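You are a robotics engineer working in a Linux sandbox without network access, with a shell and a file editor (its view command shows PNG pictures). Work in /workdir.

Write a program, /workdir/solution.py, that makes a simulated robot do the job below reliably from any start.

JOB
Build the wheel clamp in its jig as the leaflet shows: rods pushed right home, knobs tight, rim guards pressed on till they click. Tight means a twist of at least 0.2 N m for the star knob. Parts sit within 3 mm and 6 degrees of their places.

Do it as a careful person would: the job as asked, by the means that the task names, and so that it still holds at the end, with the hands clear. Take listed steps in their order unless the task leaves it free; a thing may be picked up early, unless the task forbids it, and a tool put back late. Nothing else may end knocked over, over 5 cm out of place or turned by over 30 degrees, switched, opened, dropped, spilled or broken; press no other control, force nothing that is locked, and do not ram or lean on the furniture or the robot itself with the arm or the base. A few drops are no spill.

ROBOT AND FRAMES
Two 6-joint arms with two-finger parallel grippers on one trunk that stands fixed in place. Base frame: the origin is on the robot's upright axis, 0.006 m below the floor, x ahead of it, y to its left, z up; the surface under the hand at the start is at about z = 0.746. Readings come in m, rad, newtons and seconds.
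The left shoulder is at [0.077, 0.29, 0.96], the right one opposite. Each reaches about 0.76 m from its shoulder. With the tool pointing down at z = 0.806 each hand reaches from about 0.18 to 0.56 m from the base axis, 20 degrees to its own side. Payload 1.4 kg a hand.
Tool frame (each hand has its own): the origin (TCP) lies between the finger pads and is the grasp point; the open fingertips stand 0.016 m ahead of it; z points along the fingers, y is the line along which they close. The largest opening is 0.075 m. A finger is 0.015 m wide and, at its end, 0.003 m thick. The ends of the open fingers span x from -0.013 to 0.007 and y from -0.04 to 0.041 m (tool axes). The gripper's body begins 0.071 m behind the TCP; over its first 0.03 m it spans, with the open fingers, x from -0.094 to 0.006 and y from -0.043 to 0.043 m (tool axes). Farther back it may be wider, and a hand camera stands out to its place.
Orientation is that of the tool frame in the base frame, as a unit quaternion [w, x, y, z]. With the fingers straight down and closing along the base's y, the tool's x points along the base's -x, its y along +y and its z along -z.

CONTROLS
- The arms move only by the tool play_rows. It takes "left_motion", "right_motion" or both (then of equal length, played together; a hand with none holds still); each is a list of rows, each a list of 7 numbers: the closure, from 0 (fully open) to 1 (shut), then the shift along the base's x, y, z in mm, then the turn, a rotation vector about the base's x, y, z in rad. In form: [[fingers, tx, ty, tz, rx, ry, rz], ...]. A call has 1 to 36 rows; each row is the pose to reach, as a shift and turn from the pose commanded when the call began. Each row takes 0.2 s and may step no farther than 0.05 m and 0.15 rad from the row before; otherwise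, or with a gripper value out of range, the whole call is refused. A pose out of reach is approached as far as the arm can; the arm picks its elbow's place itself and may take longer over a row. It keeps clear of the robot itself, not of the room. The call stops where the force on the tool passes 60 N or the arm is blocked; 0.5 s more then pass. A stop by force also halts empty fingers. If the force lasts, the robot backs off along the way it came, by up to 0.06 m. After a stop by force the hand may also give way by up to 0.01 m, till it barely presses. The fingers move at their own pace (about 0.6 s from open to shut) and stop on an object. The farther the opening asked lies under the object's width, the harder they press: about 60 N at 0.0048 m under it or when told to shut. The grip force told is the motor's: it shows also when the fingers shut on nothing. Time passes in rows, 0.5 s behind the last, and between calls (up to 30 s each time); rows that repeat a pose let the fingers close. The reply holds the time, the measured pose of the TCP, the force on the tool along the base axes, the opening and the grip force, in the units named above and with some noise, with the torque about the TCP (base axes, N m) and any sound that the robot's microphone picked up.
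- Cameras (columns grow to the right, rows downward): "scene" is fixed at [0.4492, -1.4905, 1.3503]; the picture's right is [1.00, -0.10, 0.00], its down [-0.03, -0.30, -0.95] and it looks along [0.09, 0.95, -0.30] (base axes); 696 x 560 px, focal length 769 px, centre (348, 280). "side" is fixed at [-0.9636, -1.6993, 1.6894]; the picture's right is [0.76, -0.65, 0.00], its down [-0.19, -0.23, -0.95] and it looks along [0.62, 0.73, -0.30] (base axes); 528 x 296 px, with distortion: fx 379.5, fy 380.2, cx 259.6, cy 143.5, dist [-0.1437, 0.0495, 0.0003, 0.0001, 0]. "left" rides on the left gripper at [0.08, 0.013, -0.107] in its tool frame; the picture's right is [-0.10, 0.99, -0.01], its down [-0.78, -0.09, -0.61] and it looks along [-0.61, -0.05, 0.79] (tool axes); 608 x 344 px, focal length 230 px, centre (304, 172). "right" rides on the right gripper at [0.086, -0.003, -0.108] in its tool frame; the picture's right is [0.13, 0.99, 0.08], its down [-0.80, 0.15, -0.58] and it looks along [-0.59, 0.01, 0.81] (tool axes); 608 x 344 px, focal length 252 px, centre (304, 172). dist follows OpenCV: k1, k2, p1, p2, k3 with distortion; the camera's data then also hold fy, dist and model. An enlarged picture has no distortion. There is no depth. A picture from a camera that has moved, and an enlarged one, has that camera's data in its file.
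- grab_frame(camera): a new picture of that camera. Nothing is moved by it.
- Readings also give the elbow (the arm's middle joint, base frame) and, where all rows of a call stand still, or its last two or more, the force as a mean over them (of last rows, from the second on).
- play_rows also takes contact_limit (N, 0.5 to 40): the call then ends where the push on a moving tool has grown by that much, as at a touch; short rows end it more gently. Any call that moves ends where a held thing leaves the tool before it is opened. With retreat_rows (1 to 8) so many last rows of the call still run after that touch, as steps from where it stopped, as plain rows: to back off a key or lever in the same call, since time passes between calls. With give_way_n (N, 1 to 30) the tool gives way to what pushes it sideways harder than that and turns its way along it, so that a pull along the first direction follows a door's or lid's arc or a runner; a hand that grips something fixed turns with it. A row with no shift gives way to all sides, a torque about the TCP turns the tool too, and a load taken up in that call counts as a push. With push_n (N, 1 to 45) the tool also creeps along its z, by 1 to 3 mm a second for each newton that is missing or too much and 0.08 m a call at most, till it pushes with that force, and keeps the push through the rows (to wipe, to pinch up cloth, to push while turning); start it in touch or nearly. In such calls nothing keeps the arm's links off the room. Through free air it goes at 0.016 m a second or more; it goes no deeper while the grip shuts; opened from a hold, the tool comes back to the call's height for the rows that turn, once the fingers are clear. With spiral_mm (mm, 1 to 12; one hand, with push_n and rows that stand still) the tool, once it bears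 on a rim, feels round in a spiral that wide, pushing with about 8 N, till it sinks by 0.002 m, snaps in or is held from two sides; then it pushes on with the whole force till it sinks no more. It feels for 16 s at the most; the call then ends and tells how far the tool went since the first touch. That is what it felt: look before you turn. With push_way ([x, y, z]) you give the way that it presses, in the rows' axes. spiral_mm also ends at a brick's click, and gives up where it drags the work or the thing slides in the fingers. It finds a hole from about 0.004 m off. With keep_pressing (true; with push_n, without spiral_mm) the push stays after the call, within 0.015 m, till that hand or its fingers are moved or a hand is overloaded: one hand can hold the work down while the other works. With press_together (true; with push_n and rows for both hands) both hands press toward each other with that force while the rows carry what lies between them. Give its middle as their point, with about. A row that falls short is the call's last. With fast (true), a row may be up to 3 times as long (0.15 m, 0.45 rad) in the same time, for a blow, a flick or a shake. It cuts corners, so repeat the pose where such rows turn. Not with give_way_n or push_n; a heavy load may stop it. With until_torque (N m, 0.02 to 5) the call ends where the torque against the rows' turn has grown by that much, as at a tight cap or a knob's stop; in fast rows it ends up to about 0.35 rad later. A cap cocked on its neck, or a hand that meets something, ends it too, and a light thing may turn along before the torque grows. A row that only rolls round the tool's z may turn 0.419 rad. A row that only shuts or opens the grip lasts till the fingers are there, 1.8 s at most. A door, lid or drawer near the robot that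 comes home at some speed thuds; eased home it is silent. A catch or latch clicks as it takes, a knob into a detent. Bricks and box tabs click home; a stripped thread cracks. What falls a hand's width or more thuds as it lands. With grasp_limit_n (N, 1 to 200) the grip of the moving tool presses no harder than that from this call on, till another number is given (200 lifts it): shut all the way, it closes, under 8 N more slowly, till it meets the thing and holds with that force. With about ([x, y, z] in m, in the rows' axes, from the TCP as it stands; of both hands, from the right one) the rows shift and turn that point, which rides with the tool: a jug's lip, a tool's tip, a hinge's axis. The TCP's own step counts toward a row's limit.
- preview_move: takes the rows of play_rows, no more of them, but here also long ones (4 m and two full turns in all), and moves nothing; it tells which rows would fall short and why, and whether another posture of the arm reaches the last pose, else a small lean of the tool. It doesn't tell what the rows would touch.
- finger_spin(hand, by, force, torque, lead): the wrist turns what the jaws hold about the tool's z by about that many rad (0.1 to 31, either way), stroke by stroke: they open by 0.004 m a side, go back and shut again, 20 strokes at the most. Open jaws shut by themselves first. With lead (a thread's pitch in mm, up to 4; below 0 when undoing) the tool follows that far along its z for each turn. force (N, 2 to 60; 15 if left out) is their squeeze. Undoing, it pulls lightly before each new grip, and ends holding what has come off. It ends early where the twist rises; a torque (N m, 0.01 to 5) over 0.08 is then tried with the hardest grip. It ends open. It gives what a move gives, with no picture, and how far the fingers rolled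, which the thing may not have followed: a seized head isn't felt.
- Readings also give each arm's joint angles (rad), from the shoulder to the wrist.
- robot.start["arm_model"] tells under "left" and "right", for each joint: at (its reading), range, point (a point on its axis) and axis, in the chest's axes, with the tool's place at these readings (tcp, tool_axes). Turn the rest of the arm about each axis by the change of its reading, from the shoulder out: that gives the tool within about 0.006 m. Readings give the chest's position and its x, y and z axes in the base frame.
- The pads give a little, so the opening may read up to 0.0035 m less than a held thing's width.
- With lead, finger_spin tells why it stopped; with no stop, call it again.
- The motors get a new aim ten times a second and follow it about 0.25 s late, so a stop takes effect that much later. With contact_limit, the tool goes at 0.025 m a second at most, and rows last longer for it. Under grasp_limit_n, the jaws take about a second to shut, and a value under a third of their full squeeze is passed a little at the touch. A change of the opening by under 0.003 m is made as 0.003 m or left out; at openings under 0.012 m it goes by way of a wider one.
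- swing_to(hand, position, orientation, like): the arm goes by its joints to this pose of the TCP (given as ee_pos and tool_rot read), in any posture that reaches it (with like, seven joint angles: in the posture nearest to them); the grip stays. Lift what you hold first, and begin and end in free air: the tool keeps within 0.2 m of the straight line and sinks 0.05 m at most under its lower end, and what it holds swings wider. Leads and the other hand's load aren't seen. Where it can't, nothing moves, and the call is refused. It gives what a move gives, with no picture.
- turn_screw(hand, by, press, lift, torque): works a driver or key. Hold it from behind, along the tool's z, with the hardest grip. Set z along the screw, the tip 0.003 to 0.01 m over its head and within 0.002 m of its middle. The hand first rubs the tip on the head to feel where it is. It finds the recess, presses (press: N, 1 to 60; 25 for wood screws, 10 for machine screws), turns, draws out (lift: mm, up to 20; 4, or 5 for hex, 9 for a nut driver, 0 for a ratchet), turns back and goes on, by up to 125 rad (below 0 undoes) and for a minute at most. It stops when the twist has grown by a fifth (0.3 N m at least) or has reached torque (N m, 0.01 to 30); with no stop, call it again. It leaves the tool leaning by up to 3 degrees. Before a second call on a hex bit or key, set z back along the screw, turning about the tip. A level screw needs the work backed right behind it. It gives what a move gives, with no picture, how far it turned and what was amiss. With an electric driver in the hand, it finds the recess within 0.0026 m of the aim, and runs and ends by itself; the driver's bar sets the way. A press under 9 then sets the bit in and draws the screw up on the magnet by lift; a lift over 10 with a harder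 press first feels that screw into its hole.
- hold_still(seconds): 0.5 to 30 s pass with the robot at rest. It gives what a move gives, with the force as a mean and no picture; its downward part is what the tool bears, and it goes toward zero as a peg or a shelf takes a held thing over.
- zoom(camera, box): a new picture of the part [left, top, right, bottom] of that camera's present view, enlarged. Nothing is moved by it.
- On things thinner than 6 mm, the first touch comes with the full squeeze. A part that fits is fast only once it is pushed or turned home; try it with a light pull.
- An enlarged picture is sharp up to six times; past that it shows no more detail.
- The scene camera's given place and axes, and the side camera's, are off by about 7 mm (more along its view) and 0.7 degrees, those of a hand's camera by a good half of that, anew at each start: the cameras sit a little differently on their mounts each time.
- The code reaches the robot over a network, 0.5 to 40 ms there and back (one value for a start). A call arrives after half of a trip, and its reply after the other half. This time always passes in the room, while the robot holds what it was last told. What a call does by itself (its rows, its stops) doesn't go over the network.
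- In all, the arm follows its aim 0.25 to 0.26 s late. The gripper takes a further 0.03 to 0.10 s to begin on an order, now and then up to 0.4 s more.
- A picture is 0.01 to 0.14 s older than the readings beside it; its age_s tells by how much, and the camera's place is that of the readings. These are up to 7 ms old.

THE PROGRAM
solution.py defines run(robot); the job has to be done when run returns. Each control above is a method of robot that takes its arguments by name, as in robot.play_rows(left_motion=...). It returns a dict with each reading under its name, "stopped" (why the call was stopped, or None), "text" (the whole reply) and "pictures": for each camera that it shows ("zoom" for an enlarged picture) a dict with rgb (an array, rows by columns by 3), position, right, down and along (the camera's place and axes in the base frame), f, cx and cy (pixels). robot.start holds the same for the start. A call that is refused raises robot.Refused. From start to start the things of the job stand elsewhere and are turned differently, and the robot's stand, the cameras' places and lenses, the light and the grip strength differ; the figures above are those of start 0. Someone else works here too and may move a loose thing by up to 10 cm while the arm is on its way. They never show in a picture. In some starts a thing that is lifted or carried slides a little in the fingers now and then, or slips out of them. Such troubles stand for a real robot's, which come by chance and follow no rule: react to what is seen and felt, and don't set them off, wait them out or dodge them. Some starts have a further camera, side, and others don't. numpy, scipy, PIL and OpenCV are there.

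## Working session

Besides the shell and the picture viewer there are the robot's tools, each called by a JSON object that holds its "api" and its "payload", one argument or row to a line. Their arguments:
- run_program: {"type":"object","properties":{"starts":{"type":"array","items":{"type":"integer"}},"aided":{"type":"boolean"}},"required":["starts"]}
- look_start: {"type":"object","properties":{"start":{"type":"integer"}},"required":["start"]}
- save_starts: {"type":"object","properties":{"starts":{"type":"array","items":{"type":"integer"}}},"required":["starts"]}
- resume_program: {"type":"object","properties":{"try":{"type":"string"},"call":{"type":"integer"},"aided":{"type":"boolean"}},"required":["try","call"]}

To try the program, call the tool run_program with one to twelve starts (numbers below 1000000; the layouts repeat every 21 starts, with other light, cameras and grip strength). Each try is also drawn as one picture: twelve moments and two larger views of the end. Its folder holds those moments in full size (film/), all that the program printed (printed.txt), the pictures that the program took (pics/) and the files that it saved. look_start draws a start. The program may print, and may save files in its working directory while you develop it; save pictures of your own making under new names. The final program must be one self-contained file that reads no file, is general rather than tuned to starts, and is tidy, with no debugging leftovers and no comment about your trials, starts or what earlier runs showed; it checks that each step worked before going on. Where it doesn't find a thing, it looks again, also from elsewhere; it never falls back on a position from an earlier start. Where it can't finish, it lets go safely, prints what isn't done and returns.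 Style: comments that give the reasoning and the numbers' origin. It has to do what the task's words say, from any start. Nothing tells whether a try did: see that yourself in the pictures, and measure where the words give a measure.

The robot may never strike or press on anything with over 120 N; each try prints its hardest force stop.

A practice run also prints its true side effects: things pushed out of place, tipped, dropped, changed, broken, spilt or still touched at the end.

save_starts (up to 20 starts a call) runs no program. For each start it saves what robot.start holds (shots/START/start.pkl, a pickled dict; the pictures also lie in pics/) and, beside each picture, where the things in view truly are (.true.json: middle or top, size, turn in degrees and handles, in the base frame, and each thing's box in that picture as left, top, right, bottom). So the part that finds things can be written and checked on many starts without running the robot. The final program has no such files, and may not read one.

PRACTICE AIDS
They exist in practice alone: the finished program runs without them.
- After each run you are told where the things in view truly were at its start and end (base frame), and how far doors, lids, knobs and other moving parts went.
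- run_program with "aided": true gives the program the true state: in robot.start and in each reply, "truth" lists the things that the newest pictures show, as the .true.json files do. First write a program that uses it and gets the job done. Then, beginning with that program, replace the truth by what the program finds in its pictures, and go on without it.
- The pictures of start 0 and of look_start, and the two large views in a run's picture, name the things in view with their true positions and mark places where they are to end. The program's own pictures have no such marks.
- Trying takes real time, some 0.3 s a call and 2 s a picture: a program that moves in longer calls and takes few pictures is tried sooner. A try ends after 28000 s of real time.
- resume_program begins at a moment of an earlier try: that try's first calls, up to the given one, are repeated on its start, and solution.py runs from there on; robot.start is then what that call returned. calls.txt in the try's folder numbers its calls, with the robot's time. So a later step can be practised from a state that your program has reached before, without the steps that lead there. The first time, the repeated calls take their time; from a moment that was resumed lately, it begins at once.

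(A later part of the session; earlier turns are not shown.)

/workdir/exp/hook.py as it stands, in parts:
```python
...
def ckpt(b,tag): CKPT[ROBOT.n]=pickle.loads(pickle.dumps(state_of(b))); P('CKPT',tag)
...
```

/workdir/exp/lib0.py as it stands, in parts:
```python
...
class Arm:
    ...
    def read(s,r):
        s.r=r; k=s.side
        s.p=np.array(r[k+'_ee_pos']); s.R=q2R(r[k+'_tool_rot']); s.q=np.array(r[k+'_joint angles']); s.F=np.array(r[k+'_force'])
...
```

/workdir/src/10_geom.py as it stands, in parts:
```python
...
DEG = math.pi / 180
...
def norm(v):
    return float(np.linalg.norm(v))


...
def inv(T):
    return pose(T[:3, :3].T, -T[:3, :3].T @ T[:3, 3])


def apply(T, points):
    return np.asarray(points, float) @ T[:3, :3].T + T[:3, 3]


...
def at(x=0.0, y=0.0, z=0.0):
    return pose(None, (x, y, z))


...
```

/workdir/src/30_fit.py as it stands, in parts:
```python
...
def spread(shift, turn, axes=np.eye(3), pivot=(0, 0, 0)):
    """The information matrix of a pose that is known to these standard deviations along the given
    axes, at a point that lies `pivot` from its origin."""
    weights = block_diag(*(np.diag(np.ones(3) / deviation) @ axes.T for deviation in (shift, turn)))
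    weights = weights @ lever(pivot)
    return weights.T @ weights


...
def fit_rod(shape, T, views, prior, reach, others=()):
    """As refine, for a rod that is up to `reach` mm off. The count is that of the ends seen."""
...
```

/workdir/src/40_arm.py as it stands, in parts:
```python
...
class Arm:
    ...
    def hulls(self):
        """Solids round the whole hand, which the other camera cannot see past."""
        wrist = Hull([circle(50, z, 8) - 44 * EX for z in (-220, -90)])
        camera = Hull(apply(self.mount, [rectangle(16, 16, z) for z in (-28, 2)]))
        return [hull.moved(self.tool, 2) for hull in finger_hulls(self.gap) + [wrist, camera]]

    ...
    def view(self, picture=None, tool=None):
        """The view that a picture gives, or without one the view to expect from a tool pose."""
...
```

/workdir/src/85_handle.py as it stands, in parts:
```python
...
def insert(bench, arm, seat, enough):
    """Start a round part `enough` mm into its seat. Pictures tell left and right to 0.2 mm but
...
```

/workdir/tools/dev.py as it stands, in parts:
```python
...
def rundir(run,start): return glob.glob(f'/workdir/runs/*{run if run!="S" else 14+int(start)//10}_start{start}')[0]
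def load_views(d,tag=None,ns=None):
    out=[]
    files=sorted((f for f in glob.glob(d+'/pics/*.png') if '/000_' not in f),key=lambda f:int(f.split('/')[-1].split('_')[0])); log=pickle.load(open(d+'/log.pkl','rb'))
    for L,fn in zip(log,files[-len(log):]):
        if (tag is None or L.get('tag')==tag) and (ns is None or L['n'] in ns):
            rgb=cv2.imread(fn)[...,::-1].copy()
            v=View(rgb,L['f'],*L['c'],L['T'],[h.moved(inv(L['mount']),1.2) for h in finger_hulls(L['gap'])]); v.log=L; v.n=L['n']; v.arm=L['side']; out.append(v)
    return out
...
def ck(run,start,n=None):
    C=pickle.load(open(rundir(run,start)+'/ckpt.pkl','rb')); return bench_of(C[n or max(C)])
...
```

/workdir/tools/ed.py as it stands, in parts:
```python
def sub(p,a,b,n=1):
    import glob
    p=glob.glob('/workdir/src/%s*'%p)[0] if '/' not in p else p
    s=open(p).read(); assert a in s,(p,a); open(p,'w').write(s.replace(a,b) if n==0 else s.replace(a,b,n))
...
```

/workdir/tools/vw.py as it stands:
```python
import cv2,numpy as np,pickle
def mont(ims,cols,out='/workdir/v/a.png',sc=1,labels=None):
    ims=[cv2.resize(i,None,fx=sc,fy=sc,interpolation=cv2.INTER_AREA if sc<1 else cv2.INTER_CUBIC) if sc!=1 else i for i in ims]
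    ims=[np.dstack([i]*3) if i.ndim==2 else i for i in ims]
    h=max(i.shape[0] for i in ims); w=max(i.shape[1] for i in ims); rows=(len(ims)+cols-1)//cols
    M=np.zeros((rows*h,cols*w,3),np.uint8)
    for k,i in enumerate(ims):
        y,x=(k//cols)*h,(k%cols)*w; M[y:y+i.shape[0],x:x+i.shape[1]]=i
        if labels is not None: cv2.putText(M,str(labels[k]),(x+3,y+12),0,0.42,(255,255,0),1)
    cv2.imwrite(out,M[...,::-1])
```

```bash
cd /workdir && cat src/80_plan.py src/25_kinds.py
```

```text
# ---------------------------------------------------------------------------------------------
# Planning. A part can go from one place to another if one arm can hold it in the same grip at
# both. Where no grip serves, it is set down on the way, to be taken anew or by the other hand.
# ---------------------------------------------------------------------------------------------

HOVER = 40.0  # mm over a grip, from where the hand goes straight down
SPARE = (14.0, 7.0)  # how much wider than a part the fingers open: as a rule, and in a tight spot
ROD_HELD = 135.0  # mm of a rod that are pushed in before it is let go: it then lies in two brackets
IN_THE_WAY = 12.0  # the cost of having to move another part first; one move costs about 3
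TOO_TIGHT = 1000.0
# How far a part may lean when it is let go and still fall onto the intended face: about half
# the angle at which it would tip over.
LEANS = {'rim guard': (0, -10, 10, -20, 20), 'star knob': (0, -8, 8)}


class Place:
    """A pose for a part, with the shifts from it that the part passes on its way there."""
    fussy = 1  # how much an upright hand is worth
    twins = None  # the turns in which the part may lie there, if not just those that look alike

    def __init__(self, T, way=(HOVER * EZ, 0 * EZ), leans=(0,)):
        self.T, self.way, self.leans = T, way, leans


class Seat(Place):
    """A part's place in the clamp. It goes `depth` mm into or onto the part in the seat `host`."""
    fussy = 3

    def __init__(self, label, name, T, host, depth, way=None):
        super().__init__(T, way or ((depth + 15) * EZ, 0 * EZ))
        self.label, self.name, self.host, self.depth = label, name, host, depth
        self.thing, self.firm, self.done = None, False, False  # firm: pushed or turned to its stop


def make_seats(bench):
    """The leaflet's steps, in its order. Far holes come first: the hand leans over the near ones."""
    def on(host, x=0.0, y=0.0, z=0.0):
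        return (host.T if host else bench.jig.T) @ at(*np.array([x, y, z]) * bench.scale)

    scale, along = bench.scale, bench.jig.T[:3, 1]
    end, carriage, slider = seats = [
        Seat(name, name, on(None, y=y, z=POCKET_FLOOR), None, (POCKET_TOP - POCKET_FLOOR) * scale)
        for name, y in POCKET_Y.items()]
    sides = (('far', 1), ('near', -1))
    depth = (POCKET_Y[end.name] - POCKET_Y[slider.name] + 2 * HALF_WIDTH[end.name]) * scale
    for word, side in sides:
        T = on(end, side * BORE_X, HALF_WIDTH[end.name] - ROD_HALF, BORE_Z) @ spin(0, 90 * DEG)
        seats.append(Seat(f'{word} guide rod', 'guide rod', T, slider, depth,
                          (-(depth + 15) * along, (ROD_HELD - depth) * along)))
    for host in (carriage, slider):
        seats.append(Seat(f'star knob of the {host.name}', 'star knob', on(host, z=BRACKET_TOP), host,
                          (STUD_TOP - BRACKET_TOP) * scale))
        seats[-1].twins = turns(36)
    claws = [Seat(f'{word} claw of the {host.name}', 'clamp claw',
                  on(host, x=side * EAR_HOLE_X, z=BRACKET_TOP - CLAW_PIN), host, CLAW_PIN * scale)
             for word, side in sides for host in (end, slider)]
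    return seats + claws + [Seat(f'rim guard on the {claw.label}', 'rim guard', on(claw, z=CLAW_SHOULDER),
                                 claw.host, (CLAW_LENGTH - CLAW_SHOULDER) * scale) for claw in claws]


def short_of(values, wanted, least):
    """A cost that rises from 0 at `wanted` to 1 at `least`. A little below that will do for a
    part that is in the hand already, but not for a plan."""
    share = np.maximum((wanted - values) / (wanted - least), 0)
    return share * np.select([share > 1.3, share > 1], [np.inf, TOO_TIGHT], 1)


def reach_costs(arm, tools, place):
    """How awkward these tool poses are for an arm, all along its way to a place."""
    tilt = np.arccos(np.clip(-tools[..., 2, 2], -1, 1))
    costs = np.where(tilt < 72 * DEG, 0, np.inf)
    for shift in place.way:
        k = costs < np.inf
        costs[k] = np.maximum(costs[k], 3 * short_of(arm.joints(shifted(tools[k], shift), 1)[1], 0.3, 0.04))
    return costs + place.fussy * ((tilt / (50 * DEG)) ** 2 + (tilt / (56 * DEG)) ** 6)


def room_costs(bench, arm, thing, tools, gap):
    """How tight it is for the hand at these poses round a thing. Fingertips may come close to
    what is fixed; the rest of the hand should not, and nothing may touch a loose part."""
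    balls, others = hand_balls(gap, arm.mount), bench.but(thing)
    fingers = balls[:, 2] > -55
    fixed, loose = ([other for other in others if other.loose == flag] for flag in (False, True))
    return (short_of(bench.clearance(tools, balls[fingers], fixed), 3, 0)
            + 2 * short_of(bench.clearance(tools, balls[~fingers], fixed), 14, 1)
            + np.minimum(2 * short_of(bench.clearance(tools, balls, loose, False), 15, 4), IN_THE_WAY))


def best_tools(bench, arm, thing, place, grips):
    """For each grip, the best tool pose at a place, its cost, and how wide to open there."""
    tools, leaning = poses_at(thing.kind, place, grips.poses)
    bound = reach_costs(arm, tools, place) + leaning[:, None] + grips.costs / 2
    costs, gaps = np.full(bound.shape, np.inf), np.zeros(bound.shape)
    rank = bound.argsort(0).argsort(0)
    # Room is slow to work out, so poses are tried in order of promise till none can do better.
    for first, last in ((0, 1), (1, 4), (4, 12), (12, 40)):
        for (extra, spare), width in itertools.product(enumerate(SPARE), set(grips.widths)):
            k = (rank >= first) & (rank < last) & (bound + extra + 0.7 < costs.min(0)) & (grips.widths == width)
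            if k.any():
                new = bound[k] + extra + room_costs(bench, arm, thing, shifted(tools[k], place.way[-1]), width + spare)
                gaps[k] = np.where(new < costs[k], width + spare, gaps[k])
                costs[k] = np.minimum(new, costs[k])
    best = costs.argmin(0), np.arange(len(grips.poses))
    return tools[best], costs[best], gaps[best]


def poses_at(kind, place, grips):
    """Tool poses for each grip (second axis) and each way that a part may lie or lean at a place."""
    twins = kind.twins if place.twins is None else place.twins
    lying = (place.T @ twins)[:, None] + np.zeros_like(grips)
    middle, floor = apply(place.T, kind.middle), apply(place.T, kind.shape.corners)[:, 2].min()
    poses = []
    for lean in place.leans:
        T = lying.copy()
        if lean:
            axes = (lying @ grips)[..., :3, 1].reshape(-1, 3)
            R = Rotation.from_rotvec(axes * lean * DEG).as_matrix().reshape(*T.shape[:2], 3, 3)
            T[..., :3, :] = R @ shifted(T, -middle)[..., :3, :]
            lowest = (T[..., 2, :3] @ kind.shape.corners[::3].T).min(-1) + T[..., 2, 3]
            T[..., :3, 3] += middle * [1, 1, 0] + (floor - lowest)[..., None] * EZ
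        poses.append(T @ grips)
    return np.vstack(poses), np.repeat(np.abs(place.leans) / 15, len(twins))


class Grasps:
    """For each arm and each grip, the best tool pose at a place, its cost and its opening."""

    def __init__(self, bench, thing, place, grips=None):
        self.place, self.grips = place, grips or thing.kind.grips
        self.tools, self.costs, self.gaps = map(np.array, zip(*(
            best_tools(bench, arm, thing, place, self.grips) for arm in bench.arms)))


class Move:
    """One carry of a thing, as the first of those that cost `cost` in all. With no end given, it
    is laid wherever that is easiest once it is in the hand."""

    def __init__(self, bench, thing, start, end=None, cost=None):
        costs = start.costs + (end.costs if end else 0)
        a, g = np.unravel_index(costs.argmin(), costs.shape)
        self.thing, self.arm, self.place = thing, bench.arms[a], end and end.place
        self.cost, self.gap = costs.min() if cost is None else cost, start.gaps[a, g]
        self.pick, self.put = start.tools[a, g], end and end.tools[a, g]

    def room(self, bench, other):
        """How far another thing stays from the hand and from what it carries."""
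        hand = hand_balls(self.gap, self.arm.mount)
        room = bench.clearance(self.pick[None], hand, [other], False)[0]
        if self.place is None:
            return room
        laden = np.vstack([hand, self.thing.kind.balls(inv(self.pick) @ self.thing.T)])
        path = np.array([shifted(self.put, shift) for shift in np.linspace(*self.place.way, 20)])
        return min(room, bench.clearance(path, laden, [other], False).min())

    def blocker(self, bench):
        return next((other for other in bench.but(self.thing) if other.loose and self.room(bench, other) < 3.9), None)


def free_places(bench, thing, rests, waiting=None):
    """Places on the mat, well clear of everything, of the way that the rods have to go, and of
    the move that is `waiting` for this thing to make room."""
    spots = np.array(list(itertools.product(range(200, 660, 10), range(-560, 561, 10), [bench.table + 3])))
    room = np.min([bench.on_mat(spots) - 10] + [other.distance(spots, 150) for other in bench.but(thing)], 0)
    if any(seat.name == 'guide rod' and not seat.done for seat in bench.seats):
        room = np.minimum(room, np.abs(apply(inv(bench.jig.T), spots)[:, 0]) - 85)
    size = np.ptp(thing.shape.bounds, axis=0)
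    far = np.sort([np.linalg.norm((spots - arm.base[:3, 3])[:, :2], axis=1) for arm in bench.arms], 0)
    merits = np.where((room > size.min() / 2 + 14) & (far[0] < 620), np.minimum(room, 60) - far[1] / 15, -np.inf)
    places = []
    for _ in range(14):
        if merits.max() > -np.inf:
            spot = spots[merits.argmax()]
            merits[np.linalg.norm(spots - spot, axis=1) < 90] = -np.inf
            for rest in rests:
                rest = at(*-apply(rest, thing.kind.middle)[:2]) @ rest
                for T in at(*spot - 3 * EZ) @ spin(2, np.arange(0, thing.kind.period(rest), 45 * DEG)) @ rest:
                    if (bench.clearance(T[None], thing.kind.balls(), bench.but(thing), False)[0] > 8
                            and bench.on_mat(apply(T, thing.shape.corners)).min() > 5
                            and (not waiting or waiting.room(bench, Thing(thing.kind, T)) > 15)):
                        places.append(Place(T, leans=LEANS.get(thing.name, (0,))))
    return places


def carry_costs(starts, ends):
    """The cost of one carry from each of the starts to each of the ends."""
    first, last = (np.array([grasps.costs.ravel() for grasps in some]) for some in (starts, ends))
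    here, there = (np.array([grasps.place.T[:3, 3] for grasps in some]) for some in (starts, ends))
    return 3 + (first[:, None] + last).min(2) + np.linalg.norm(here[:, None] - there, axis=2) / 500


def plan(bench, things, seat=None, waiting=None):
    """The first move of the easiest way to get one of the things to the seat, or just aside."""
    starts = {thing: Grasps(bench, thing, Place(thing.T)) for thing in things}
    goals = {thing: Grasps(bench, thing, seat) for thing in things} if seat else {}
    moves = [Move(bench, thing, starts[thing], goal, carry_costs([starts[thing]], [goal])[0, 0])
             for thing, goal in goals.items()]
    thing, kind = min(things, key=lambda thing: starts[thing].costs.min()), things[0].kind
    for rests, enough in ((kind.rests[:1], 9), (kind.rests, 25)):
        if min((move.cost for move in moves), default=np.inf) < enough or starts[thing].costs.min() >= TOO_TIGHT:
            break
        places = free_places(bench, thing, rests, waiting)
        if not places:
            continue
        puts = [Grasps(bench, thing, place) for place in places]
        picks = [Grasps(bench, thing, Place(place.T)) for place in places] if kind.name in LEANS else puts
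        onward = np.array([pick.costs.min() for pick in picks])
        if seat:
            onward, between = carry_costs(picks, [goals[thing]])[:, 0], carry_costs(picks, puts)
            for _ in range(3):
                onward = np.minimum(onward, (between + onward).min(1))
        totals = carry_costs([starts[thing]], puts)[0] + onward
        moves.append(Move(bench, thing, starts[thing], puts[totals.argmin()], totals.min()))
    if not any(move.cost < TOO_TIGHT for move in moves):
        moves = [Move(bench, thing, Grasps(bench, thing, Place(thing.T), kind.rough)) for thing in things]
    move = min(moves, key=lambda move: move.cost)
    if move.cost == np.inf:
        raise Lost(thing, 'lies where no grip serves')
    return move


def facing(towards, tilt):
    """Tool poses whose fingers close level and lean by `tilt` from straight down to a heading."""
    return spin(2, towards) @ spin(1, math.pi - np.asarray(tilt))


def grips(frame, reach, tilts):
    """Tool poses that take a part from above at the origin of `frame`, closing along its y, with
    the lowest corner of the fingers `reach` mm below that point."""
    tip, corners = np.array([1, 0, 10]), np.array([[7, 0, 16], [-3.5, 0, 16]])
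    poses = []
    for G in facing(0, np.array(tilts) * DEG):
        down = -G[2, :3]
        pad = tip + down * (((corners - tip) @ down).max() - reach)
        poses.append(frame @ G @ at(*-pad))
    return poses


class Grips:
    """Ways to hold a thing, from groups of (cost, width between the fingers, tool poses in its frame)."""

    def __init__(self, groups, scale=1.0):
        self.poses = np.array([G for _, _, poses in groups for G in poses]).reshape(-1, 4, 4)
        self.poses[:, :3, 3] *= scale
        self.costs = np.array([cost for cost, _, poses in groups for _ in poses])
        self.widths = np.array([width * scale for _, width, poses in groups for _ in poses])


class Kind:
    """What all things of one name share.
    twins: the turns that leave such a thing looking the same.
    rests: the poses in which it can lie on the plane z = 0, first the one in which it is built in.
    grips: ways to hold it squarely. rough: makeshift ones, to fetch it from a far or tight spot."""

    def __init__(self, name, shape, scale, twins=np.eye(4)[None], rests=(np.eye(4),), grips=(), rough=()):
        self.name, self.shape, self.twins = name, shape.finish(scale), twins
        self.round = len(twins) >= 36
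        self.middle = self.shape.bounds.mean(0)
        self.rests = np.array(rests)
        self.part, self.grips, self.rough = bool(grips), Grips(grips, scale), Grips(rough, scale)
        if self.part:
            self.rests[:, 2, 3] = -(self.rests[:, 2, :3] @ self.shape.corners.T).min(1)

    def balls(self, T=np.eye(4)):
        """Points all through the box round the thing, as balls without a radius."""
        grid = itertools.product(*(np.linspace(a, b, 2 + int((b - a) / 14)) for a, b in self.shape.bounds.T))
        return np.pad(apply(T, list(grid)), ((0, 0), (0, 1)))

    def period(self, rest):
        """Just short of the turn about the upright after which it looks the same, lying so."""
        return next(turn - 1e-6 for turn in np.array([10, 60, 180, 360]) * DEG
                    if np.abs(self.twins - inv(rest) @ spin(2, turn) @ rest).max((1, 2)).min() < 1e-6)


def turns(count):
    return spin(2, np.arange(count) * 2 * math.pi / count)


def round_grips(rest, z, reach, tilts, headings=(0, 180), back=0):
    """Grips on a round part that lies as `rest`, at z along its axis or `back` mm short of it."""
    return [G for turn in headings
            for G in grips(at(z=z) @ inv(rest) @ spin(2, turn * DEG) @ at(-back), reach, tilts)]


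TILTS = range(-30, 56, 5)  # past -30 degrees the gripper's body would meet the table, past 55 the camera
UPRIGHT, LYING, UPSIDE_DOWN = spin(1, np.array([0, -90, 180]) * DEG)


def bracket_kind(name, scale):
    width, ways = 2 * HALF_WIDTH[name], turns(2 if name == 'end bracket' else 1)
    square = [(0, width, grips(way @ at(z=21), 11, TILTS[2:])) for way in ways]
    square += [(1, width, grips(way @ at(-20, 0, 23), 9, TILTS[-4:])) for way in ways]
    # Fingers that shut askew turn the bracket till it lies square between them.
    rough = [(abs(skew) / 4 + abs(x) / 8, width + abs(skew) / 4,
              grips(way @ at(x, 0, 22) @ spin(2, skew * DEG), 10, (20, 40, 48, 55)))
             for way in ways for x in (20, 0, -20, -34) for skew in range(-30, 31, 10)]
    return Kind(name, bracket_shape(name), scale, turns(3 - len(ways)), grips=square, rough=rough)


def rod_kind(scale):
    return Kind('guide rod', rod_shape(), scale, np.vstack([turns(36), spin(0, math.pi) @ turns(36)]), [LYING],
                [(0, 2 * ROD_RADIUS, round_grips(LYING, 25, 4.6, TILTS[4:15:2]))],
                [(z / 15, 2 * ROD_RADIUS, round_grips(LYING, z, 4.6, TILTS[4::2])) for z in (0, 25, 50)])


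def knob_kind(scale):
    # Fallen over, it lies on two lobes and its hub, on two lobes alone, or on its head.
    fallen = spin(1, -np.array([63, 90, 180]) * DEG) @ spin(2, 30 * DEG)
    headings = (0, -15, 15, 30)
    square = [(abs(turn) / 60, 37, round_grips(UPRIGHT, 21, 7, TILTS[::2], [turn])
               + round_grips(UPRIGHT, 22, 5, (50, 53, 56), [turn], 4)) for turn in headings]
    square += [(4, 37, round_grips(rest, 20.5, 7, TILTS[1::2])) for rest in fallen[1:]]
    rough = [(back / 2, 37, round_grips(UPRIGHT, 22, 5, range(52, 60), headings, back)) for back in (8, 11, 14, 17)]
    return Kind('star knob', knob_shape(), scale, turns(6), [UPRIGHT, *fallen], square, rough)


def claw_kind(scale):
    fallen = spin(1, -94.5 * DEG)  # on its collar and its shoulder
    square = [(0, 15.6, round_grips(UPRIGHT, 36, 10, TILTS, [0]) + round_grips(UPRIGHT, 45, 7, (55, 58, 61, 64), [0])),
              (4, 15.6, round_grips(fallen, 36, 6.5, TILTS[1::2]))]
    rough = [(abs(skew) / 8, 15.6 + abs(skew) / 4, round_grips(fallen, 36, 5, TILTS[2::4], (skew, skew + 180)))
             for skew in range(-30, 31, 15)]
    return Kind('clamp claw', claw_shape(), scale, turns(36), [UPRIGHT, fallen], square, rough)


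def guard_kind(scale):
    width, middle = 2 * GUARD_RADIUS, GUARD_LENGTH / 2
    square = [(0, width, round_grips(UPRIGHT, 9, 7, TILTS, [0])), (0, width, round_grips(LYING, 8, 6, TILTS)),
              (1, width, round_grips(UPSIDE_DOWN, 7, 7, TILTS, [0])),
              (1, GUARD_LENGTH, round_grips(LYING, middle, 6.5, TILTS, (-90, 90)))]
    rough = [(back, width, round_grips(rest, z, 4, TILTS[2::4], [0], back))
             for rest, z in ((UPRIGHT, 16), (UPSIDE_DOWN, 4)) for back in (0, 3)]
    rough += [(back + 2, width * abs(math.cos(skew * DEG)) + 18 * abs(math.sin(skew * DEG)),
               round_grips(LYING, middle, 4, TILTS[2::4], (skew, -skew), back))
              for skew in range(10, 180, 20) for back in (0, 3)]
    return Kind('rim guard', guard_shape(), scale, turns(36), [UPRIGHT, LYING, UPSIDE_DOWN], square, rough)


def make_kinds(scale):
    stand = Shape()
    stand.block(163, 470, 700, 833)
    kinds = [Kind('jig', jig_shape(), scale), Kind('holder', holder_shape(), scale),
             Kind('rack', rack_shape(), scale, turns(2)), Kind('stand', stand, 1.0),
             Kind('leaflet', leaflet_shape(), 1.0, rests=[spin(1, 29 * DEG)]),
             *(bracket_kind(name, scale) for name in POCKET_Y),
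             rod_kind(scale), knob_kind(scale), claw_kind(scale), guard_kind(scale)]
    return {kind.name: kind for kind in kinds}


class Thing:
    def __init__(self, kind, T):
        self.kind, self.T = kind, T
        self.name, self.shape = kind.name, kind.shape
        self.seat = None  # where it belongs, once it has been built in
        self.lost = False

    @property
    def loose(self):
        return self.kind.part and self.seat is None

    @property
    def middle(self):
        return apply(self.T, self.kind.middle)

    @property
    def corners(self):
        return apply(self.T, self.shape.corners)

    @property
    def box(self):
        half = np.abs(self.T[:3, :3]) @ np.ptp(self.shape.bounds, axis=0) / 2
        return self.middle - half, self.middle + half

    @property
    def marks(self):
        """A few points spread over the thing."""
        return self.corners[np.linspace(0, len(self.shape.corners) - 1, 12).astype(int)]

    def distance(self, points, far):
        """How far points are from the thing, exact up to `far` mm."""
        def outside(p, boxes):
            low, high = boxes.transpose(1, 2, 0)[..., None]
            beyond = np.maximum(low - p[:, None], p[:, None] - high)
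            return (np.sqrt((np.maximum(beyond, 0) ** 2).sum(0)) + np.minimum(beyond.max(0), 0)).min(0)

        local = self.T[:3, :3].T @ (points - self.T[:3, 3]).T
        out = outside(local, self.shape.bounds[None])
        near = np.flatnonzero(out < far)
        out[near] = outside(local[:, near].copy(), self.shape.boxes)
        return out
```

```bash
cd /workdir && ls runs/*028_start1/ | head -20; cat tools/show; cat > /tmp/t.py <<'E'
import pickle,glob,sys,numpy as np
np.set_printoptions(suppress=True,precision=4,linewidth=200)
for st in (1,6):
    d=glob.glob(f'runs/*028_start{st}')[0]
    L=pickle.load(open(glob.glob(d+'/**/log.pkl',recursive=True)[0],'rb'))
    for l in L:
        if l['n'] in (409,349,359):
            print(st,l['n'])
            for t in l['truth']:
                if t['name'] in('guide rod','end bracket','sliding bracket','head carriage','jig') or 'jig' in t['name']: print('  ',{k:v for k,v in t.items() if k not in ('box',)})
E
python3 /tmp/t.py | cut -c1-220; tools/pr 028 1 4000 | sed -n '/short 0.4/,/rod short 1.0/p' | cut -c1-200 | head -40
```

```text
calls.txt
ckpt.pkl
film
film.png
log.pkl
pics
play.pkl
printed.txt
solution.py
#!/usr/bin/env python3
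# show RUN START n1,n2,.. [cols] [scale]
import sys; sys.path.insert(0,'/workdir/tools')
from dev import *
a=sys.argv; ns=[k for p in a[3].split(',') for k in (range(int(p.split('-')[0]),int(p.split('-')[-1])+1))]
show(a[1],a[2],ns,int(a[4]) if len(a)>4 else 2,float(a[5]) if len(a)>5 else 1)
1 349
   {'name': 'end bracket', 'centre': [0.58, 0.322, 0.787], 'size': [0.039, 0.19, 0.032], 'yaw': -95.0, 'tilt': 0, 'foot_top_z': [0.771, 0.803]}
   {'name': 'head carriage', 'centre': [0.569, 0.191, 0.794], 'size': [0.054, 0.116, 0.046], 'yaw': -95.0, 'tilt': 0, 'foot_top_z': [0.771, 0.817]}
   {'name': 'sliding bracket', 'centre': [0.559, 0.06, 0.794], 'size': [0.036, 0.19, 0.046], 'yaw': -95.0, 'tilt': 0, 'foot_top_z': [0.771, 0.817]}
   {'name': 'guide rod', 'centre': [0.607, 0.165, 0.786], 'size': [0.014, 0.014, 0.34], 'yaw': -5.0, 'tilt': 90, 'foot_top_z': [0.777, 0.794]}
   {'name': 'guide rod', 'centre': [0.428, 0.198, 0.757], 'size': [0.014, 0.014, 0.34], 'yaw': 175.0, 'tilt': 90, 'foot_top_z': [0.751, 0.764]}
1 359
   {'name': 'end bracket', 'centre': [0.581, 0.322, 0.787], 'size': [0.039, 0.19, 0.032], 'yaw': -95.0, 'tilt': 0, 'foot_top_z': [0.771, 0.803]}
   {'name': 'head carriage', 'centre': [0.569, 0.191, 0.794], 'size': [0.054, 0.116, 0.046], 'yaw': -95.0, 'tilt': 0, 'foot_top_z': [0.771, 0.817]}
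   {'name': 'sliding bracket', 'centre': [0.558, 0.061, 0.794], 'size': [0.036, 0.19, 0.046], 'yaw': -95.0, 'tilt': 0, 'foot_top_z': [0.771, 0.817]}
   {'name': 'guide rod', 'centre': [0.607, 0.165, 0.786], 'size': [0.014, 0.014, 0.34], 'yaw': -5.0, 'tilt': 90, 'foot_top_z': [0.777, 0.794]}
   {'name': 'guide rod', 'centre': [0.428, 0.198, 0.757], 'size': [0.014, 0.014, 0.34], 'yaw': 175.0, 'tilt': 90, 'foot_top_z': [0.751, 0.764]}
6 409
   {'name': 'end bracket', 'centre': [0.61, 0.234, 0.788], 'size': [0.037, 0.18, 0.03], 'yaw': -89.0, 'tilt': 0, 'foot_top_z': [0.773, 0.803]}
   {'name': 'head carriage', 'centre': [0.612, 0.109, 0.794], 'size': [0.051, 0.11, 0.044], 'yaw': 91.0, 'tilt': 0, 'foot_top_z': [0.773, 0.816]}
   {'name': 'sliding bracket', 'centre': [0.614, -0.015, 0.794], 'size': [0.034, 0.18, 0.044], 'yaw': -89.0, 'tilt': 0, 'foot_top_z': [0.773, 0.816]}
   {'name': 'guide rod', 'centre': [0.65, 0.089, 0.787], 'size': [0.013, 0.013, 0.323], 'yaw': 1.0, 'tilt': 90, 'foot_top_z': [0.78, 0.795]}
   {'name': 'guide rod', 'centre': [0.514, 0.073, 0.747], 'size': [0.013, 0.013, 0.323], 'yaw': 180.0, 'tilt': 90, 'foot_top_z': [0.74, 0.753]}
[328 468s] short 0.4
[330 470s] shove right 2.3 [ 0.19  0.63 -0.75] [ 0.04 -0.77 -0.63] None
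[334 478s]     glide [ 0.39 -0.26  0.22 -0.35 -0.54  0.37] [0.  1.1 1.6]
[335 480s]     glide [ 1.63  5.3   1.32  1.11 -0.14  0.17] [-4.8 -3.6  1.2]
[336 481s]     glide [ 1.4   5.95  0.65  0.84 -0.11 -0.04] [-5.4 -3.6  2.1]
[337 483s]     glide [ 0.68  6.7   0.08  0.29 -0.24 -0.08] [-5.6 -3.3  3.9]
[338 484s]     glide [ 0.79  3.45 -0.76 -0.57 -0.02 -0.09] [-3.8 -2.3  3.7]
[339 486s]     glide [ 0.51  2.89 -1.49 -0.81  0.1  -0.19] [-1.5 -1.6  3.8]
[340 487s]     glide [ 0.34  0.23 -1.81 -0.6   0.05 -0.31] [-7.2 -2.7  3.3]
[341 489s]     glide [ 0.29  0.17 -1.8  -0.6  -0.16 -0.27] [-7.1 -4.   5.2]
[342 490s]     glide [ 0.66 -0.19 -1.38 -0.44  0.07 -0.04] [-4.1 -3.1  5.6]
[344 494s] push [  1.78 -11.62  -4.56  -2.49  -0.44  -1.62] [  5.6 -11.9   3.3]
[349 502s]   host 0.64 329 [-2.23  1.49  1.38  0.23  0.05  0.42]
[349 502s] rod short 0.0 seen 4.4 score 0.70 1
[349 502s] shove right 2.3 [ 0.19  0.63 -0.75] [ 0.04 -0.77 -0.63] None
[352 509s]     glide [ 0.05  0.37  0.98 -0.15 -0.62  0.  ] [-2.9 -0.5  0. ]
[354 512s] push [ 3.06 -4.64  0.22 -0.61 -0.9  -1.03] [ -9.8 -18.8   0.8]
[359 520s]   host 0.64 331 [-2.76  1.33  1.21  0.21  0.09  0.29]
[359 520s] rod short 1.0 seen 4.4 score 0.64 1
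[382 557s] rod short 0.4 seen 3.8 score 0.66 1
[382 557s] shove right 2.3 [ 0.19  0.63 -0.75] [ 0.04 -0.77 -0.63] None
[387 566s]     glide [-0.3  -0.98 -0.73 -0.24 -0.45 -0.19] [-5.2 -1.7  1.1]
[389 568s] push [ 3.25 -6.19 -2.18 -1.09 -0.61 -1.31] [ -7.4 -18.3   2.5]
[394 577s]   host 0.63 330 [-2.68  1.3   0.52  0.08  0.14  0.42]
[394 577s] rod short 0.0 seen 4.4 score 0.66 1
[394 577s] shove right 2.3 [ 0.19  0.63 -0.75] [ 0.04 -0.77 -0.63] None
[400 586s]     glide [-1.15 -0.32 -1.72 -0.26 -0.17 -0.  ] [ 1.7  1.5 -0.8]
[402 588s] push [ 3.15 -6.29 -2.48 -1.09 -0.61 -1.31] [-11.  -19.4   2.1]
[407 597s]   host 0.63 332 [-2.87  1.35  0.58  0.12  0.14  0.51]
[407 597s] rod short 0.0 seen 4.3 score 0.64 1
[407 597s] shove right 2.3 [ 0.19  0.63 -0.75] [ 0.04 -0.77 -0.63] None
[413 606s]     glide [ 1.15 -0.09  1.08  0.05  0.15 -0.21] [-0.1 -0.5 -0.4]
[415 609s] push [ 3.34 -4.44 -0.68 -0.61 -0.59 -0.91] [  0.9 -16.6   2.7]
[418 613s] TROUBLE the far guide rod does not go home
[418 613s] CKPT trouble
Trying again: the far guide rod does not go home
[423 624s]   host 0.62 299 [-1.11 -1.61  0.18  0.1   0.23  0.11]
[423 624s] rod short 1.4 seen 3.7 score 0.67 1
[423 624s] shove right 2.3 [ 0.19  0.63 -0.75] [ 0.04 -0.77 -0.63] None
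[429 632s]     glide [ 0.51  0.68  3.57  0.1  -0.04  0.07] [-0.2  0.5 -0.6]
```

```bash
cd /workdir && tools/show 028 1 349,423 2; cat > /tmp/t.py <<'E'
import pickle,glob
for st in (1,6,3,16):
    c=pickle.load(open(glob.glob(f'runs/*028_start{st}/ckpt.pkl')[0],'rb'))
    k=min(c); print(st,c[k]['scale'],c[k]['table'])
E
python3 /tmp/t.py; sed -n '/^def fit_rod/,/^def [a-z]*(/p' src/30_fit.py; grep -n "ROD_HALF\b" src/20_shapes.py
```

```text
1 1.0741978105153014 733.0733995339999
6 1.0215493514039335 735.9209318279682
3 1.0454663485416094 750.9270055064586
16 1.0019984246467513 726.2824730304566
def fit_rod(shape, T, views, prior, reach, others=()):
    """As refine, for a rod that is up to `reach` mm off. The count is that of the ends seen."""
    believed = T
    for reach in (reach, 3):
        traces = [trace_rod(shape, T, view, reach, others) for view in views]
        findings = [finding for score, some in traces for finding in some if score > FOUND]
        rows = np.array([np.r_[way, np.cross(place * T[:3, 2], way), shift] / deviation
                         for place, way, shift, deviation in findings]).reshape(-1, 7)
        info = rows[:, :6].T @ rows[:, :6]
        T = nudged(T, np.linalg.solve(info + prior, rows[:, :6].T @ rows[:, 6] - prior @ twist_to(believed, T)))
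        if VERBOSE: P([('%.2f' % score, ['%.0f:%.1f' % (f[0], f[2]) for f in some]) for score, some in traces])  #D
    return Fit(T, min(map(rating, traces)), sum(finding[0] == 0 for finding in findings), info)
15:ROD_RADIUS, ROD_HALF = 6.4, 158.0
92:    shape.lathe([(4.3, -ROD_HALF), (ROD_RADIUS, 3.5 - ROD_HALF),
93:                 (ROD_RADIUS, ROD_HALF - 3.5), (4.3, ROD_HALF)])
```

View /workdir/v/a.png

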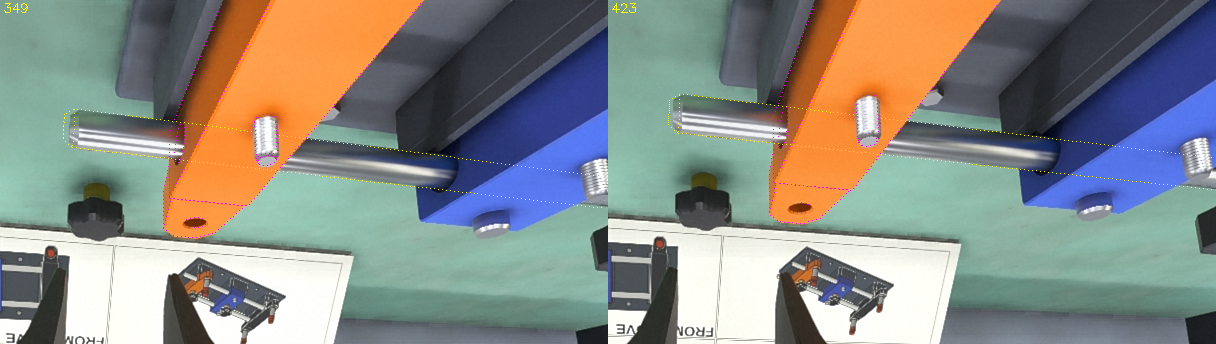

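```bash
cd /workdir && sed -n '/^def trace_rod/,/^def fit_rod/p' src/30_fit.py; cat tools/dev.py | head -60; python3 - <<'E'
import sys; sys.path.insert(0,'tools')
import cv2,glob
f=sorted(glob.glob('runs/*028_start1/pics/349*'))
print(f)
im=cv2.imread([x for x in f if x.endswith('png')][0]); cv2.imwrite('v/a.png',cv2.resize(im[85:185,40:220],None,fx=5,fy=5,interpolation=cv2.INTER_CUBIC))
E
```

```text
def trace_rod(shape, T, view, reach, others):
    """A polished rod mirrors what is round it: its outline is faint, but it is streaked all along.
    So a strip of the picture is laid straight and averaged lengthwise. Returns a score and
    findings (place on the rod, direction, shift in that direction, standard deviation)."""
    radius, half, fine = shape.bounds[1, 0], shape.bounds[1, 2], 0.2
    along = np.arange(-half - 2 * reach - 10, half + 2 * reach + 10)
    axis = apply(T, along[:, None] * EZ)
    side = unit(np.cross(T[:3, 2], T[:3, 3] - view.eye))
    seen = view.sees(axis + radius * side, others) & view.sees(axis - radius * side, others)
    along, axis = along[seen], axis[seen]
    body = np.abs(along) < half - 5
    if body.sum() < 20:
        return 0.0, []
    across = np.arange(-radius - reach - 4, radius + reach + 4, fine)
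    pixels = view.project(axis[:, None] + across[:, None] * side).astype(np.float32)
    strip = cv2.remap(view.rgb.astype(np.float32), pixels, None, cv2.INTER_CUBIC, borderMode=cv2.BORDER_REPLICATE)
    slopes = np.clip(np.gradient(cv2.GaussianBlur(strip, (5, 1), 0), fine, axis=1), -120, 120)
    ends = along[body][[0, -1]]
    shares = np.interp(along, ends, (-1, 1))
    # The streaks are where the rod mirrors the room above the horizon, and not the plain mat.
    offsets = np.arange(-50, 51) * fine
    beyond = np.abs(offsets) - radius
    mirrored = 2 * np.arcsin(np.clip(offsets / radius, -1, 1)) - math.asin(side[2])
    outline, inside, outside = (zone / zone.sum() for zone in (
        np.exp(-(beyond / 0.2) ** 2), (beyond < -0.3) & (np.abs(mirrored) < 90 * DEG), np.abs(beyond - 2) < 1))
    found = []
    for skew in np.arange(-1, 1, 0.25 / reach) * min(reach, np.ptp(ends) / 20):
        grid = np.dstack(np.broadcast_arrays(np.arange(len(across)) + shares[:, None] * skew / fine,
                                             np.arange(len(along))[:, None]))
        straight = cv2.remap(slopes, grid.astype(np.float32), None, cv2.INTER_LINEAR)
        profile = np.abs(straight[body].mean(0)).max(1)
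        sharpness = np.correlate(profile ** 2, inside, 'same') ** 0.25 / 6
        scores = np.correlate(profile / (profile + 15), 0.5 * outline + 0.7 * inside - 1.2 * outside, 'same')
        scores *= sharpness * (np.abs(across) <= reach)
        found.append((scores.max(), across[scores.argmax()], skew, straight))
    score, shift, skew, straight = max(found, key=rating)
    if VERBOSE: VERBOSE.append((strip, np.abs(straight[body].mean(0)).max(1), (shift - across[0]) / fine, radius / fine))  #D
    findings = [(end, side, shift + sign * skew, 0.3) for end, sign in zip(ends, (-1, 1))]
    # The streaks lie on the side towards the camera, and stop 2.5 mm before the end, on the chamfer.
    eye = apply(inv(T), view.eye)
    streaks = np.abs(straight[:, np.abs(across - shift) < radius - 1]).mean((1, 2))
    for sign in (-1, 1):
        near = np.flatnonzero(sign * along > half - 2 * reach - 30)[::sign]
        if len(near) > 25:
            last = np.cumsum(streaks[near] - 0.5 * streaks[near[:15]].mean()).argmax()
            if 15 < last < len(near) - 5 and np.ptp(along[near[last:last + 5]]) < 5:
                end = along[near[last]] + (eye[2] - along[near[last]]) * 0.8 * radius / norm(eye[:2])
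                findings.append((0, T[:3, 2], end + sign * (2.5 - half), 0.7))
    return float(score), findings


def fit_rod(shape, T, views, prior, reach, others=()):
import sys,glob,pickle,time; sys.path.insert(0,'/workdir/tools')
for _f in sorted(glob.glob('/workdir/src/*.py')): exec(compile(open(_f).read(),_f,'exec'))
from vw import mont
np.set_printoptions(suppress=True,precision=2,linewidth=170)
def overlay(view,items,others=(),k=1,im=None):
    im=cv2.resize(view.rgb,None,fx=k,fy=k,interpolation=cv2.INTER_CUBIC) if im is None else im
    for j,(sh,T) in enumerate(items):
        _,px,_,_=edge_samples(sh,T,view,others,most=900,spacing=4/k)
        for x,y in np.round((px+.5)*k-.5).astype(int): im[y,x]=[(255,0,255),(255,255,0),(0,255,255)][j%3]
    return im
def rundir(run,start): return glob.glob(f'/workdir/runs/*{run if run!="S" else 14+int(start)//10}_start{start}')[0]
def load_views(d,tag=None,ns=None):
    out=[]
    files=sorted((f for f in glob.glob(d+'/pics/*.png') if '/000_' not in f),key=lambda f:int(f.split('/')[-1].split('_')[0])); log=pickle.load(open(d+'/log.pkl','rb'))
    for L,fn in zip(log,files[-len(log):]):
        if (tag is None or L.get('tag')==tag) and (ns is None or L['n'] in ns):
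            rgb=cv2.imread(fn)[...,::-1].copy()
            v=View(rgb,L['f'],*L['c'],L['T'],[h.moved(inv(L['mount']),1.2) for h in finger_hulls(L['gap'])]); v.log=L; v.n=L['n']; v.arm=L['side']; out.append(v)
    return out
class ROB: start=pickle.load(open('/workdir/shots/0/start.pkl','rb'))
def load_bench(d):
    c=pickle.load(open(d+'/cal.pkl','rb')); b=Bench(ROB)
    for a,e,t in zip(b.arms,c['errors'],c['told']): a.errors=e; a.told_mount=t
    j=c['jig']; b.table,b.scale=j[2],j[4]; b.kinds=make_kinds(b.scale); b.jig=Thing(b.kinds['jig'],at(*j[:3])@spin(2,j[3]))
    b.things=[b.jig,Thing(b.kinds['leaflet'],b.jig.T@at(x=170)),Thing(b.kinds['stand'],np.eye(4))]; b.cal=c
    return b
def tw(t): return np.r_[t[:3],t[3:]/DEG]
def log_truth(d):
    T={}
    for L in pickle.load(open(d+'/log.pkl','rb')):
        for t in L.get('truth') or []: T[(t['name'],round(t['centre'][0]*100),round(t['centre'][1]*100))]=t
    return list(T.values())
def bench_of(c):
    b=Bench(ROB); b.table,b.scale,b.border,b.unseen=c['table'],c['scale'],c['border'],c['unseen']; b.kinds=make_kinds(b.scale)
    b.things=[Thing(b.kinds[n],T) for n,T,_ in c['things']]; b.jig=b.things[0]; b.seats=make_seats(b)
    for t,(_,_,k) in zip(b.things,c['things']):
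        if k is not None: t.seat=b.seats[k]; t.seat.thing=t; t.seat.done=k in c.get('done',[k])
    for a,d in zip(b.arms,c['arms']):
        a.__dict__.update(d); a.reading=a.aim
        if a.load is not None: a.load=b.things[a.load]
    return b
def state(s): return bench_of(pickle.load(open(f'/workdir/exp/state/{s}.pkl','rb')))
def P(*a): print(*a)
def ck(run,start,n=None):
    C=pickle.load(open(rundir(run,start)+'/ckpt.pkl','rb')); return bench_of(C[n or max(C)])
def show(run,start,ns,cols=2,sc=1):
    d=rundir(run,start); C=pickle.load(open(d+'/ckpt.pkl','rb')); kinds=make_kinds(C[max(C)]['scale']) if C else state(int(start)%21).kinds
    V=load_views(d,ns=ns); import os
    if os.path.exists('/workdir/v/a.png'): os.remove('/workdir/v/a.png')
    mont([overlay(v,[(kinds[n].shape,T) for n,T in v.log['fits']]) for v in V],cols,labels=[v.n for v in V],sc=sc)
[]Traceback (most recent call last):
  File "<stdin>", line 5, in <module>
IndexError: list index out of range
```

View /workdir/v/a.png

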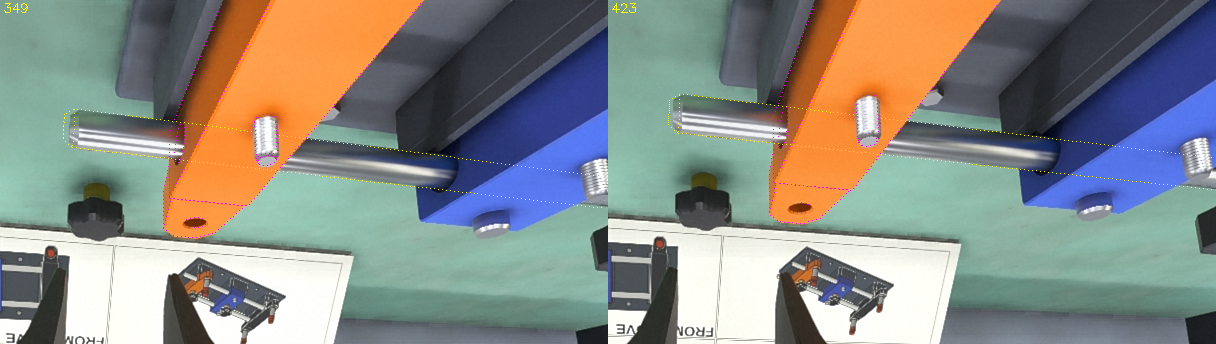

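```bash
cd /workdir && cat tools/ed.py && python3 - <<'E'
import sys; sys.path.insert(0,'tools')
from ed import *
sub('30_',"""    # The streaks lie on the side towards the camera, and stop 2.5 mm before the end, on the chamfer.
    eye = apply(inv(T), view.eye)
    streaks = np.abs(straight[:, np.abs(across - shift) < radius - 1]).mean((1, 2))
""","""    # The streaks lie on the side towards the camera, and their pattern stops at the chamfer.
    eye = apply(inv(T), view.eye)
    streaks = straight[:, np.abs(across - shift) < radius - 1].reshape(len(along), -1)
""")
sub('30_',"""            last = np.cumsum(streaks[near] - 0.5 * streaks[near[:15]].mean()).argmax()
""","""            last = 15
            for _ in range(4):
                pattern = streaks[near[max(last - 15, 0):last + 1]].mean(0)
                last = np.cumsum((streaks[near] - 0.55 * pattern) @ pattern).argmax()
""")
sub('30_',"end + sign * (2.5 - half), 0.7","end + sign * (3.5 - half), 0.7")
E
cat > /tmp/t.py <<'E'
import sys; sys.path.insert(0,'tools')
from dev import *
import dev,re
for run,st in (('028',1),('028',6),('023',0)):
    d=rundir(run,st); b=ck(run,st)
    ns=[int(m.group(1)) for m in re.finditer(r'\[(\d+) \d+s\] rod short',open(d+'/printed.txt').read())][:8]
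    for v in load_views(d,ns=ns):
        T=v.log['fits'][1][1]; seat=min(b.seats[3:5],key=lambda s:norm((s.T-T)[:3,3]))
        out=[]
        for z in (0,0.5,4,-3):
            fit=fit_rod(b.kinds['guide rod'].shape,seat.T@at(z=z),[v],spread((0.5,0.5,10),0.2*DEG,seat.T[:3,:3]),10,b.hulls(seat.thing))
            out.append(round(-(seat.T-fit.T)[:3,3]@seat.T[:3,2],1))
        print(run,st,v.n,out,fit.count)
E
python3 /tmp/t.py
```

```text
def sub(p,a,b,n=1):
    import glob
    p=glob.glob('/workdir/src/%s*'%p)[0] if '/' not in p else p
    s=open(p).read(); assert a in s,(p,a); open(p,'w').write(s.replace(a,b) if n==0 else s.replace(a,b,n))
def func(p,name,new):
    """replace top-level def/class or method `name`"""
    import glob,re
    p=glob.glob('/workdir/src/%s*'%p)[0] if '/' not in p else p
    L=open(p).read().split('\n'); i=[k for k,l in enumerate(L) if re.match(r'\s*(def|class) %s\b'%name,l)]; assert len(i)==1,(p,name,i); i=i[0]
    ind=len(L[i])-len(L[i].lstrip()); j=i+1
    while j<len(L) and (not L[j].strip() or len(L[j])-len(L[j].lstrip())>ind): j+=1
    if new:
        while not L[j-1].strip(): j-=1
    open(p,'w').write('\n'.join(L[:i]+(new.strip('\n').split('\n') if new else [])+L[j:]))
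028 1 349 [np.float64(1.6), np.float64(2.1), np.float64(1.6), np.float64(1.6)] 1
028 1 359 [np.float64(1.7), np.float64(2.1), np.float64(1.7), np.float64(1.6)] 1
028 1 371 [np.float64(1.7), np.float64(2.2), np.float64(1.7), np.float64(1.6)] 1
028 1 382 [np.float64(1.6), np.float64(2.1), np.float64(1.6), np.float64(1.6)] 1
028 1 394 [np.float64(1.6), np.float64(2.1), np.float64(1.6), np.float64(1.6)] 1
028 1 407 [np.float64(1.5), np.float64(2.0), np.float64(1.6), np.float64(1.5)] 1
028 1 423 [np.float64(1.4), np.float64(1.9), np.float64(1.5), np.float64(1.4)] 1
028 1 436 [np.float64(1.6), np.float64(2.1), np.float64(1.6), np.float64(1.6)] 1
028 6 409 [np.float64(1.9), np.float64(1.4), np.float64(2.0), np.float64(1.9)] 1
```

```bash
cd /workdir && tools/pr 028 3 4000 | sed -n '/^\[253/,/^\[275/p' | cut -c1-200; cat tools/pl; tools/pl 028 3 262 272; grep -n "^26[5-9]\|^ *26[5-9]" runs/*028_start3/calls.txt | cut -c1-300
```

```text
[253 380s]   host 0.47 153 [-0.44  1.52  1.63  0.05  0.19  0.09]
[253 380s] seated 0.58 [ 0.13 -0.15  0.4  -0.23 -0.08  0.02] [ 0.2 -1.7  1.3]
[253 380s] CKPT sliding bracket
[253 380s] move guide rod [314.  47. 758.] right 3.8 0 10 to far guide rod
[256 391s]   locate 0.63 0 [-9.    0.57  0.    0.    0.    0.21] dz 0.0
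[256 391s] move guide rod [305.  48. 758.] right 3.8 0 10 to far guide rod
[258 392s]   locate 0.64 0 [-0.4   0.02  0.   -0.    0.    0.1 ] dz 0.0
[261 394s]   locate 0.55 0 [-0.38  0.02  0.   -0.    0.   -0.  ] dz 0.0
[263 395s]   locate 0.53 0 [ 1.33 -0.09  0.    0.   -0.   -0.2 ] dz -0.0
[268 405s] TROUBLE the right arm did not get there (it fell short)
[268 405s] CKPT trouble
Trying again: the right arm did not get there (it fell short)
[271 407s] TROUBLE the guide rod cannot be put down as it is held
[271 407s] CKPT trouble
Trying again: the guide rod cannot be put down as it is held
[275 410s] TROUBLE the guide rod cannot be put down as it is held
#!/usr/bin/env python3
# pl RUN START a b : joint aims & readings (deg) relative to first
import sys; sys.path.insert(0,'/workdir/tools')
from dev import *
a=sys.argv; PL=[p for p in pickle.load(open(rundir(a[1],a[2])+'/play.pkl','rb')) if int(a[3])<=p['n']<=int(a[4])]; side=PL[0]['side']; B=at(*ARM_BASE[side]); q0=joints_for(inv(B)@PL[0]['aim'])
for p in PL:
    if p['side']==side: print(p['n'],(joints_for(inv(B)@p['aim'])-q0)/DEG,(joints_for(inv(B)@p['reading'])-q0)/DEG,p['reading'][:3,3]-PL[0]['aim'][:3,3])
262 [0. 0. 0. 0. 0. 0.] [-0.04  0.04 -0.64  0.93 -0.07 -0.16] [ 0.2  -0.    2.27]
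264 [-0.12  0.14 -0.22  0.04  0.   -0.05] [-0.13  0.29 -0.98  1.25 -0.13 -0.26] [ 0.7  -0.3   1.87]
265 [-0.12  0.14 -0.22  0.04  0.   -0.05] [-0.04  0.06 -0.56  0.94 -0.09 -0.  ] [-0.3  -0.5   1.87]
266 [-0.12 -4.05 -2.67  6.69  0.   -0.05] [-0.12 -3.7  -2.51  6.52 -0.18 -0.24] [ 0.2  -0.6  36.77]
268 [-54.54  -1.94  -5.74   6.24   0.28 -60.74] [-54.54  -1.94  -5.74   6.24   0.28 -60.74] [ 226.6  -353.9    38.67]
269 [-54.54  -1.94  -5.74   6.24   0.28 -60.74] [-54.54  -1.83  -5.92   6.24   0.36 -60.74] [ 227.4  -354.1    38.67]
270 [-54.54  -3.65  -7.52   9.74   0.28 -60.74] [-54.79  -3.22  -7.41   7.97   1.63 -60.64] [ 232.3  -359.6    56.47]
272 [-54.81  -3.27  -7.41   8.03   1.58 -60.74] [-54.9   -3.16  -7.35   7.54   1.95 -60.85] [ 233.7  -361.4    56.17]
265:265 397.1 s play_rows
266:266 399.0 s play_rows
267:267 399.0 s zoom
268:268 404.6 s play_rows
269:269 405.4 s play_rows
```

```bash
cd /workdir && python3 - <<'E'
import cv2,glob
im=cv2.imread(glob.glob('runs/*028_start3/film.png')[0]); print(im.shape); print(sorted(glob.glob('runs/*028_start3/film/*')))
h=im.shape[0]
cv2.imwrite('v/a.png',im[int(h*0.55):])
E
```

```text
(1000, 1280, 3)
['runs/028_start3/film/00_0s.png', 'runs/028_start3/film/01_18s.png', 'runs/028_start3/film/02_46s.png', 'runs/028_start3/film/03_71s.png', 'runs/028_start3/film/04_108s.png', 'runs/028_start3/film/05_129s.png', 'runs/028_start3/film/06_167s.png', 'runs/028_start3/film/07_200s.png', 'runs/028_start3/film/08_257s.png', 'runs/028_start3/film/09_301s.png', 'runs/028_start3/film/10_374s.png', 'runs/028_start3/film/11_430s.png']
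```

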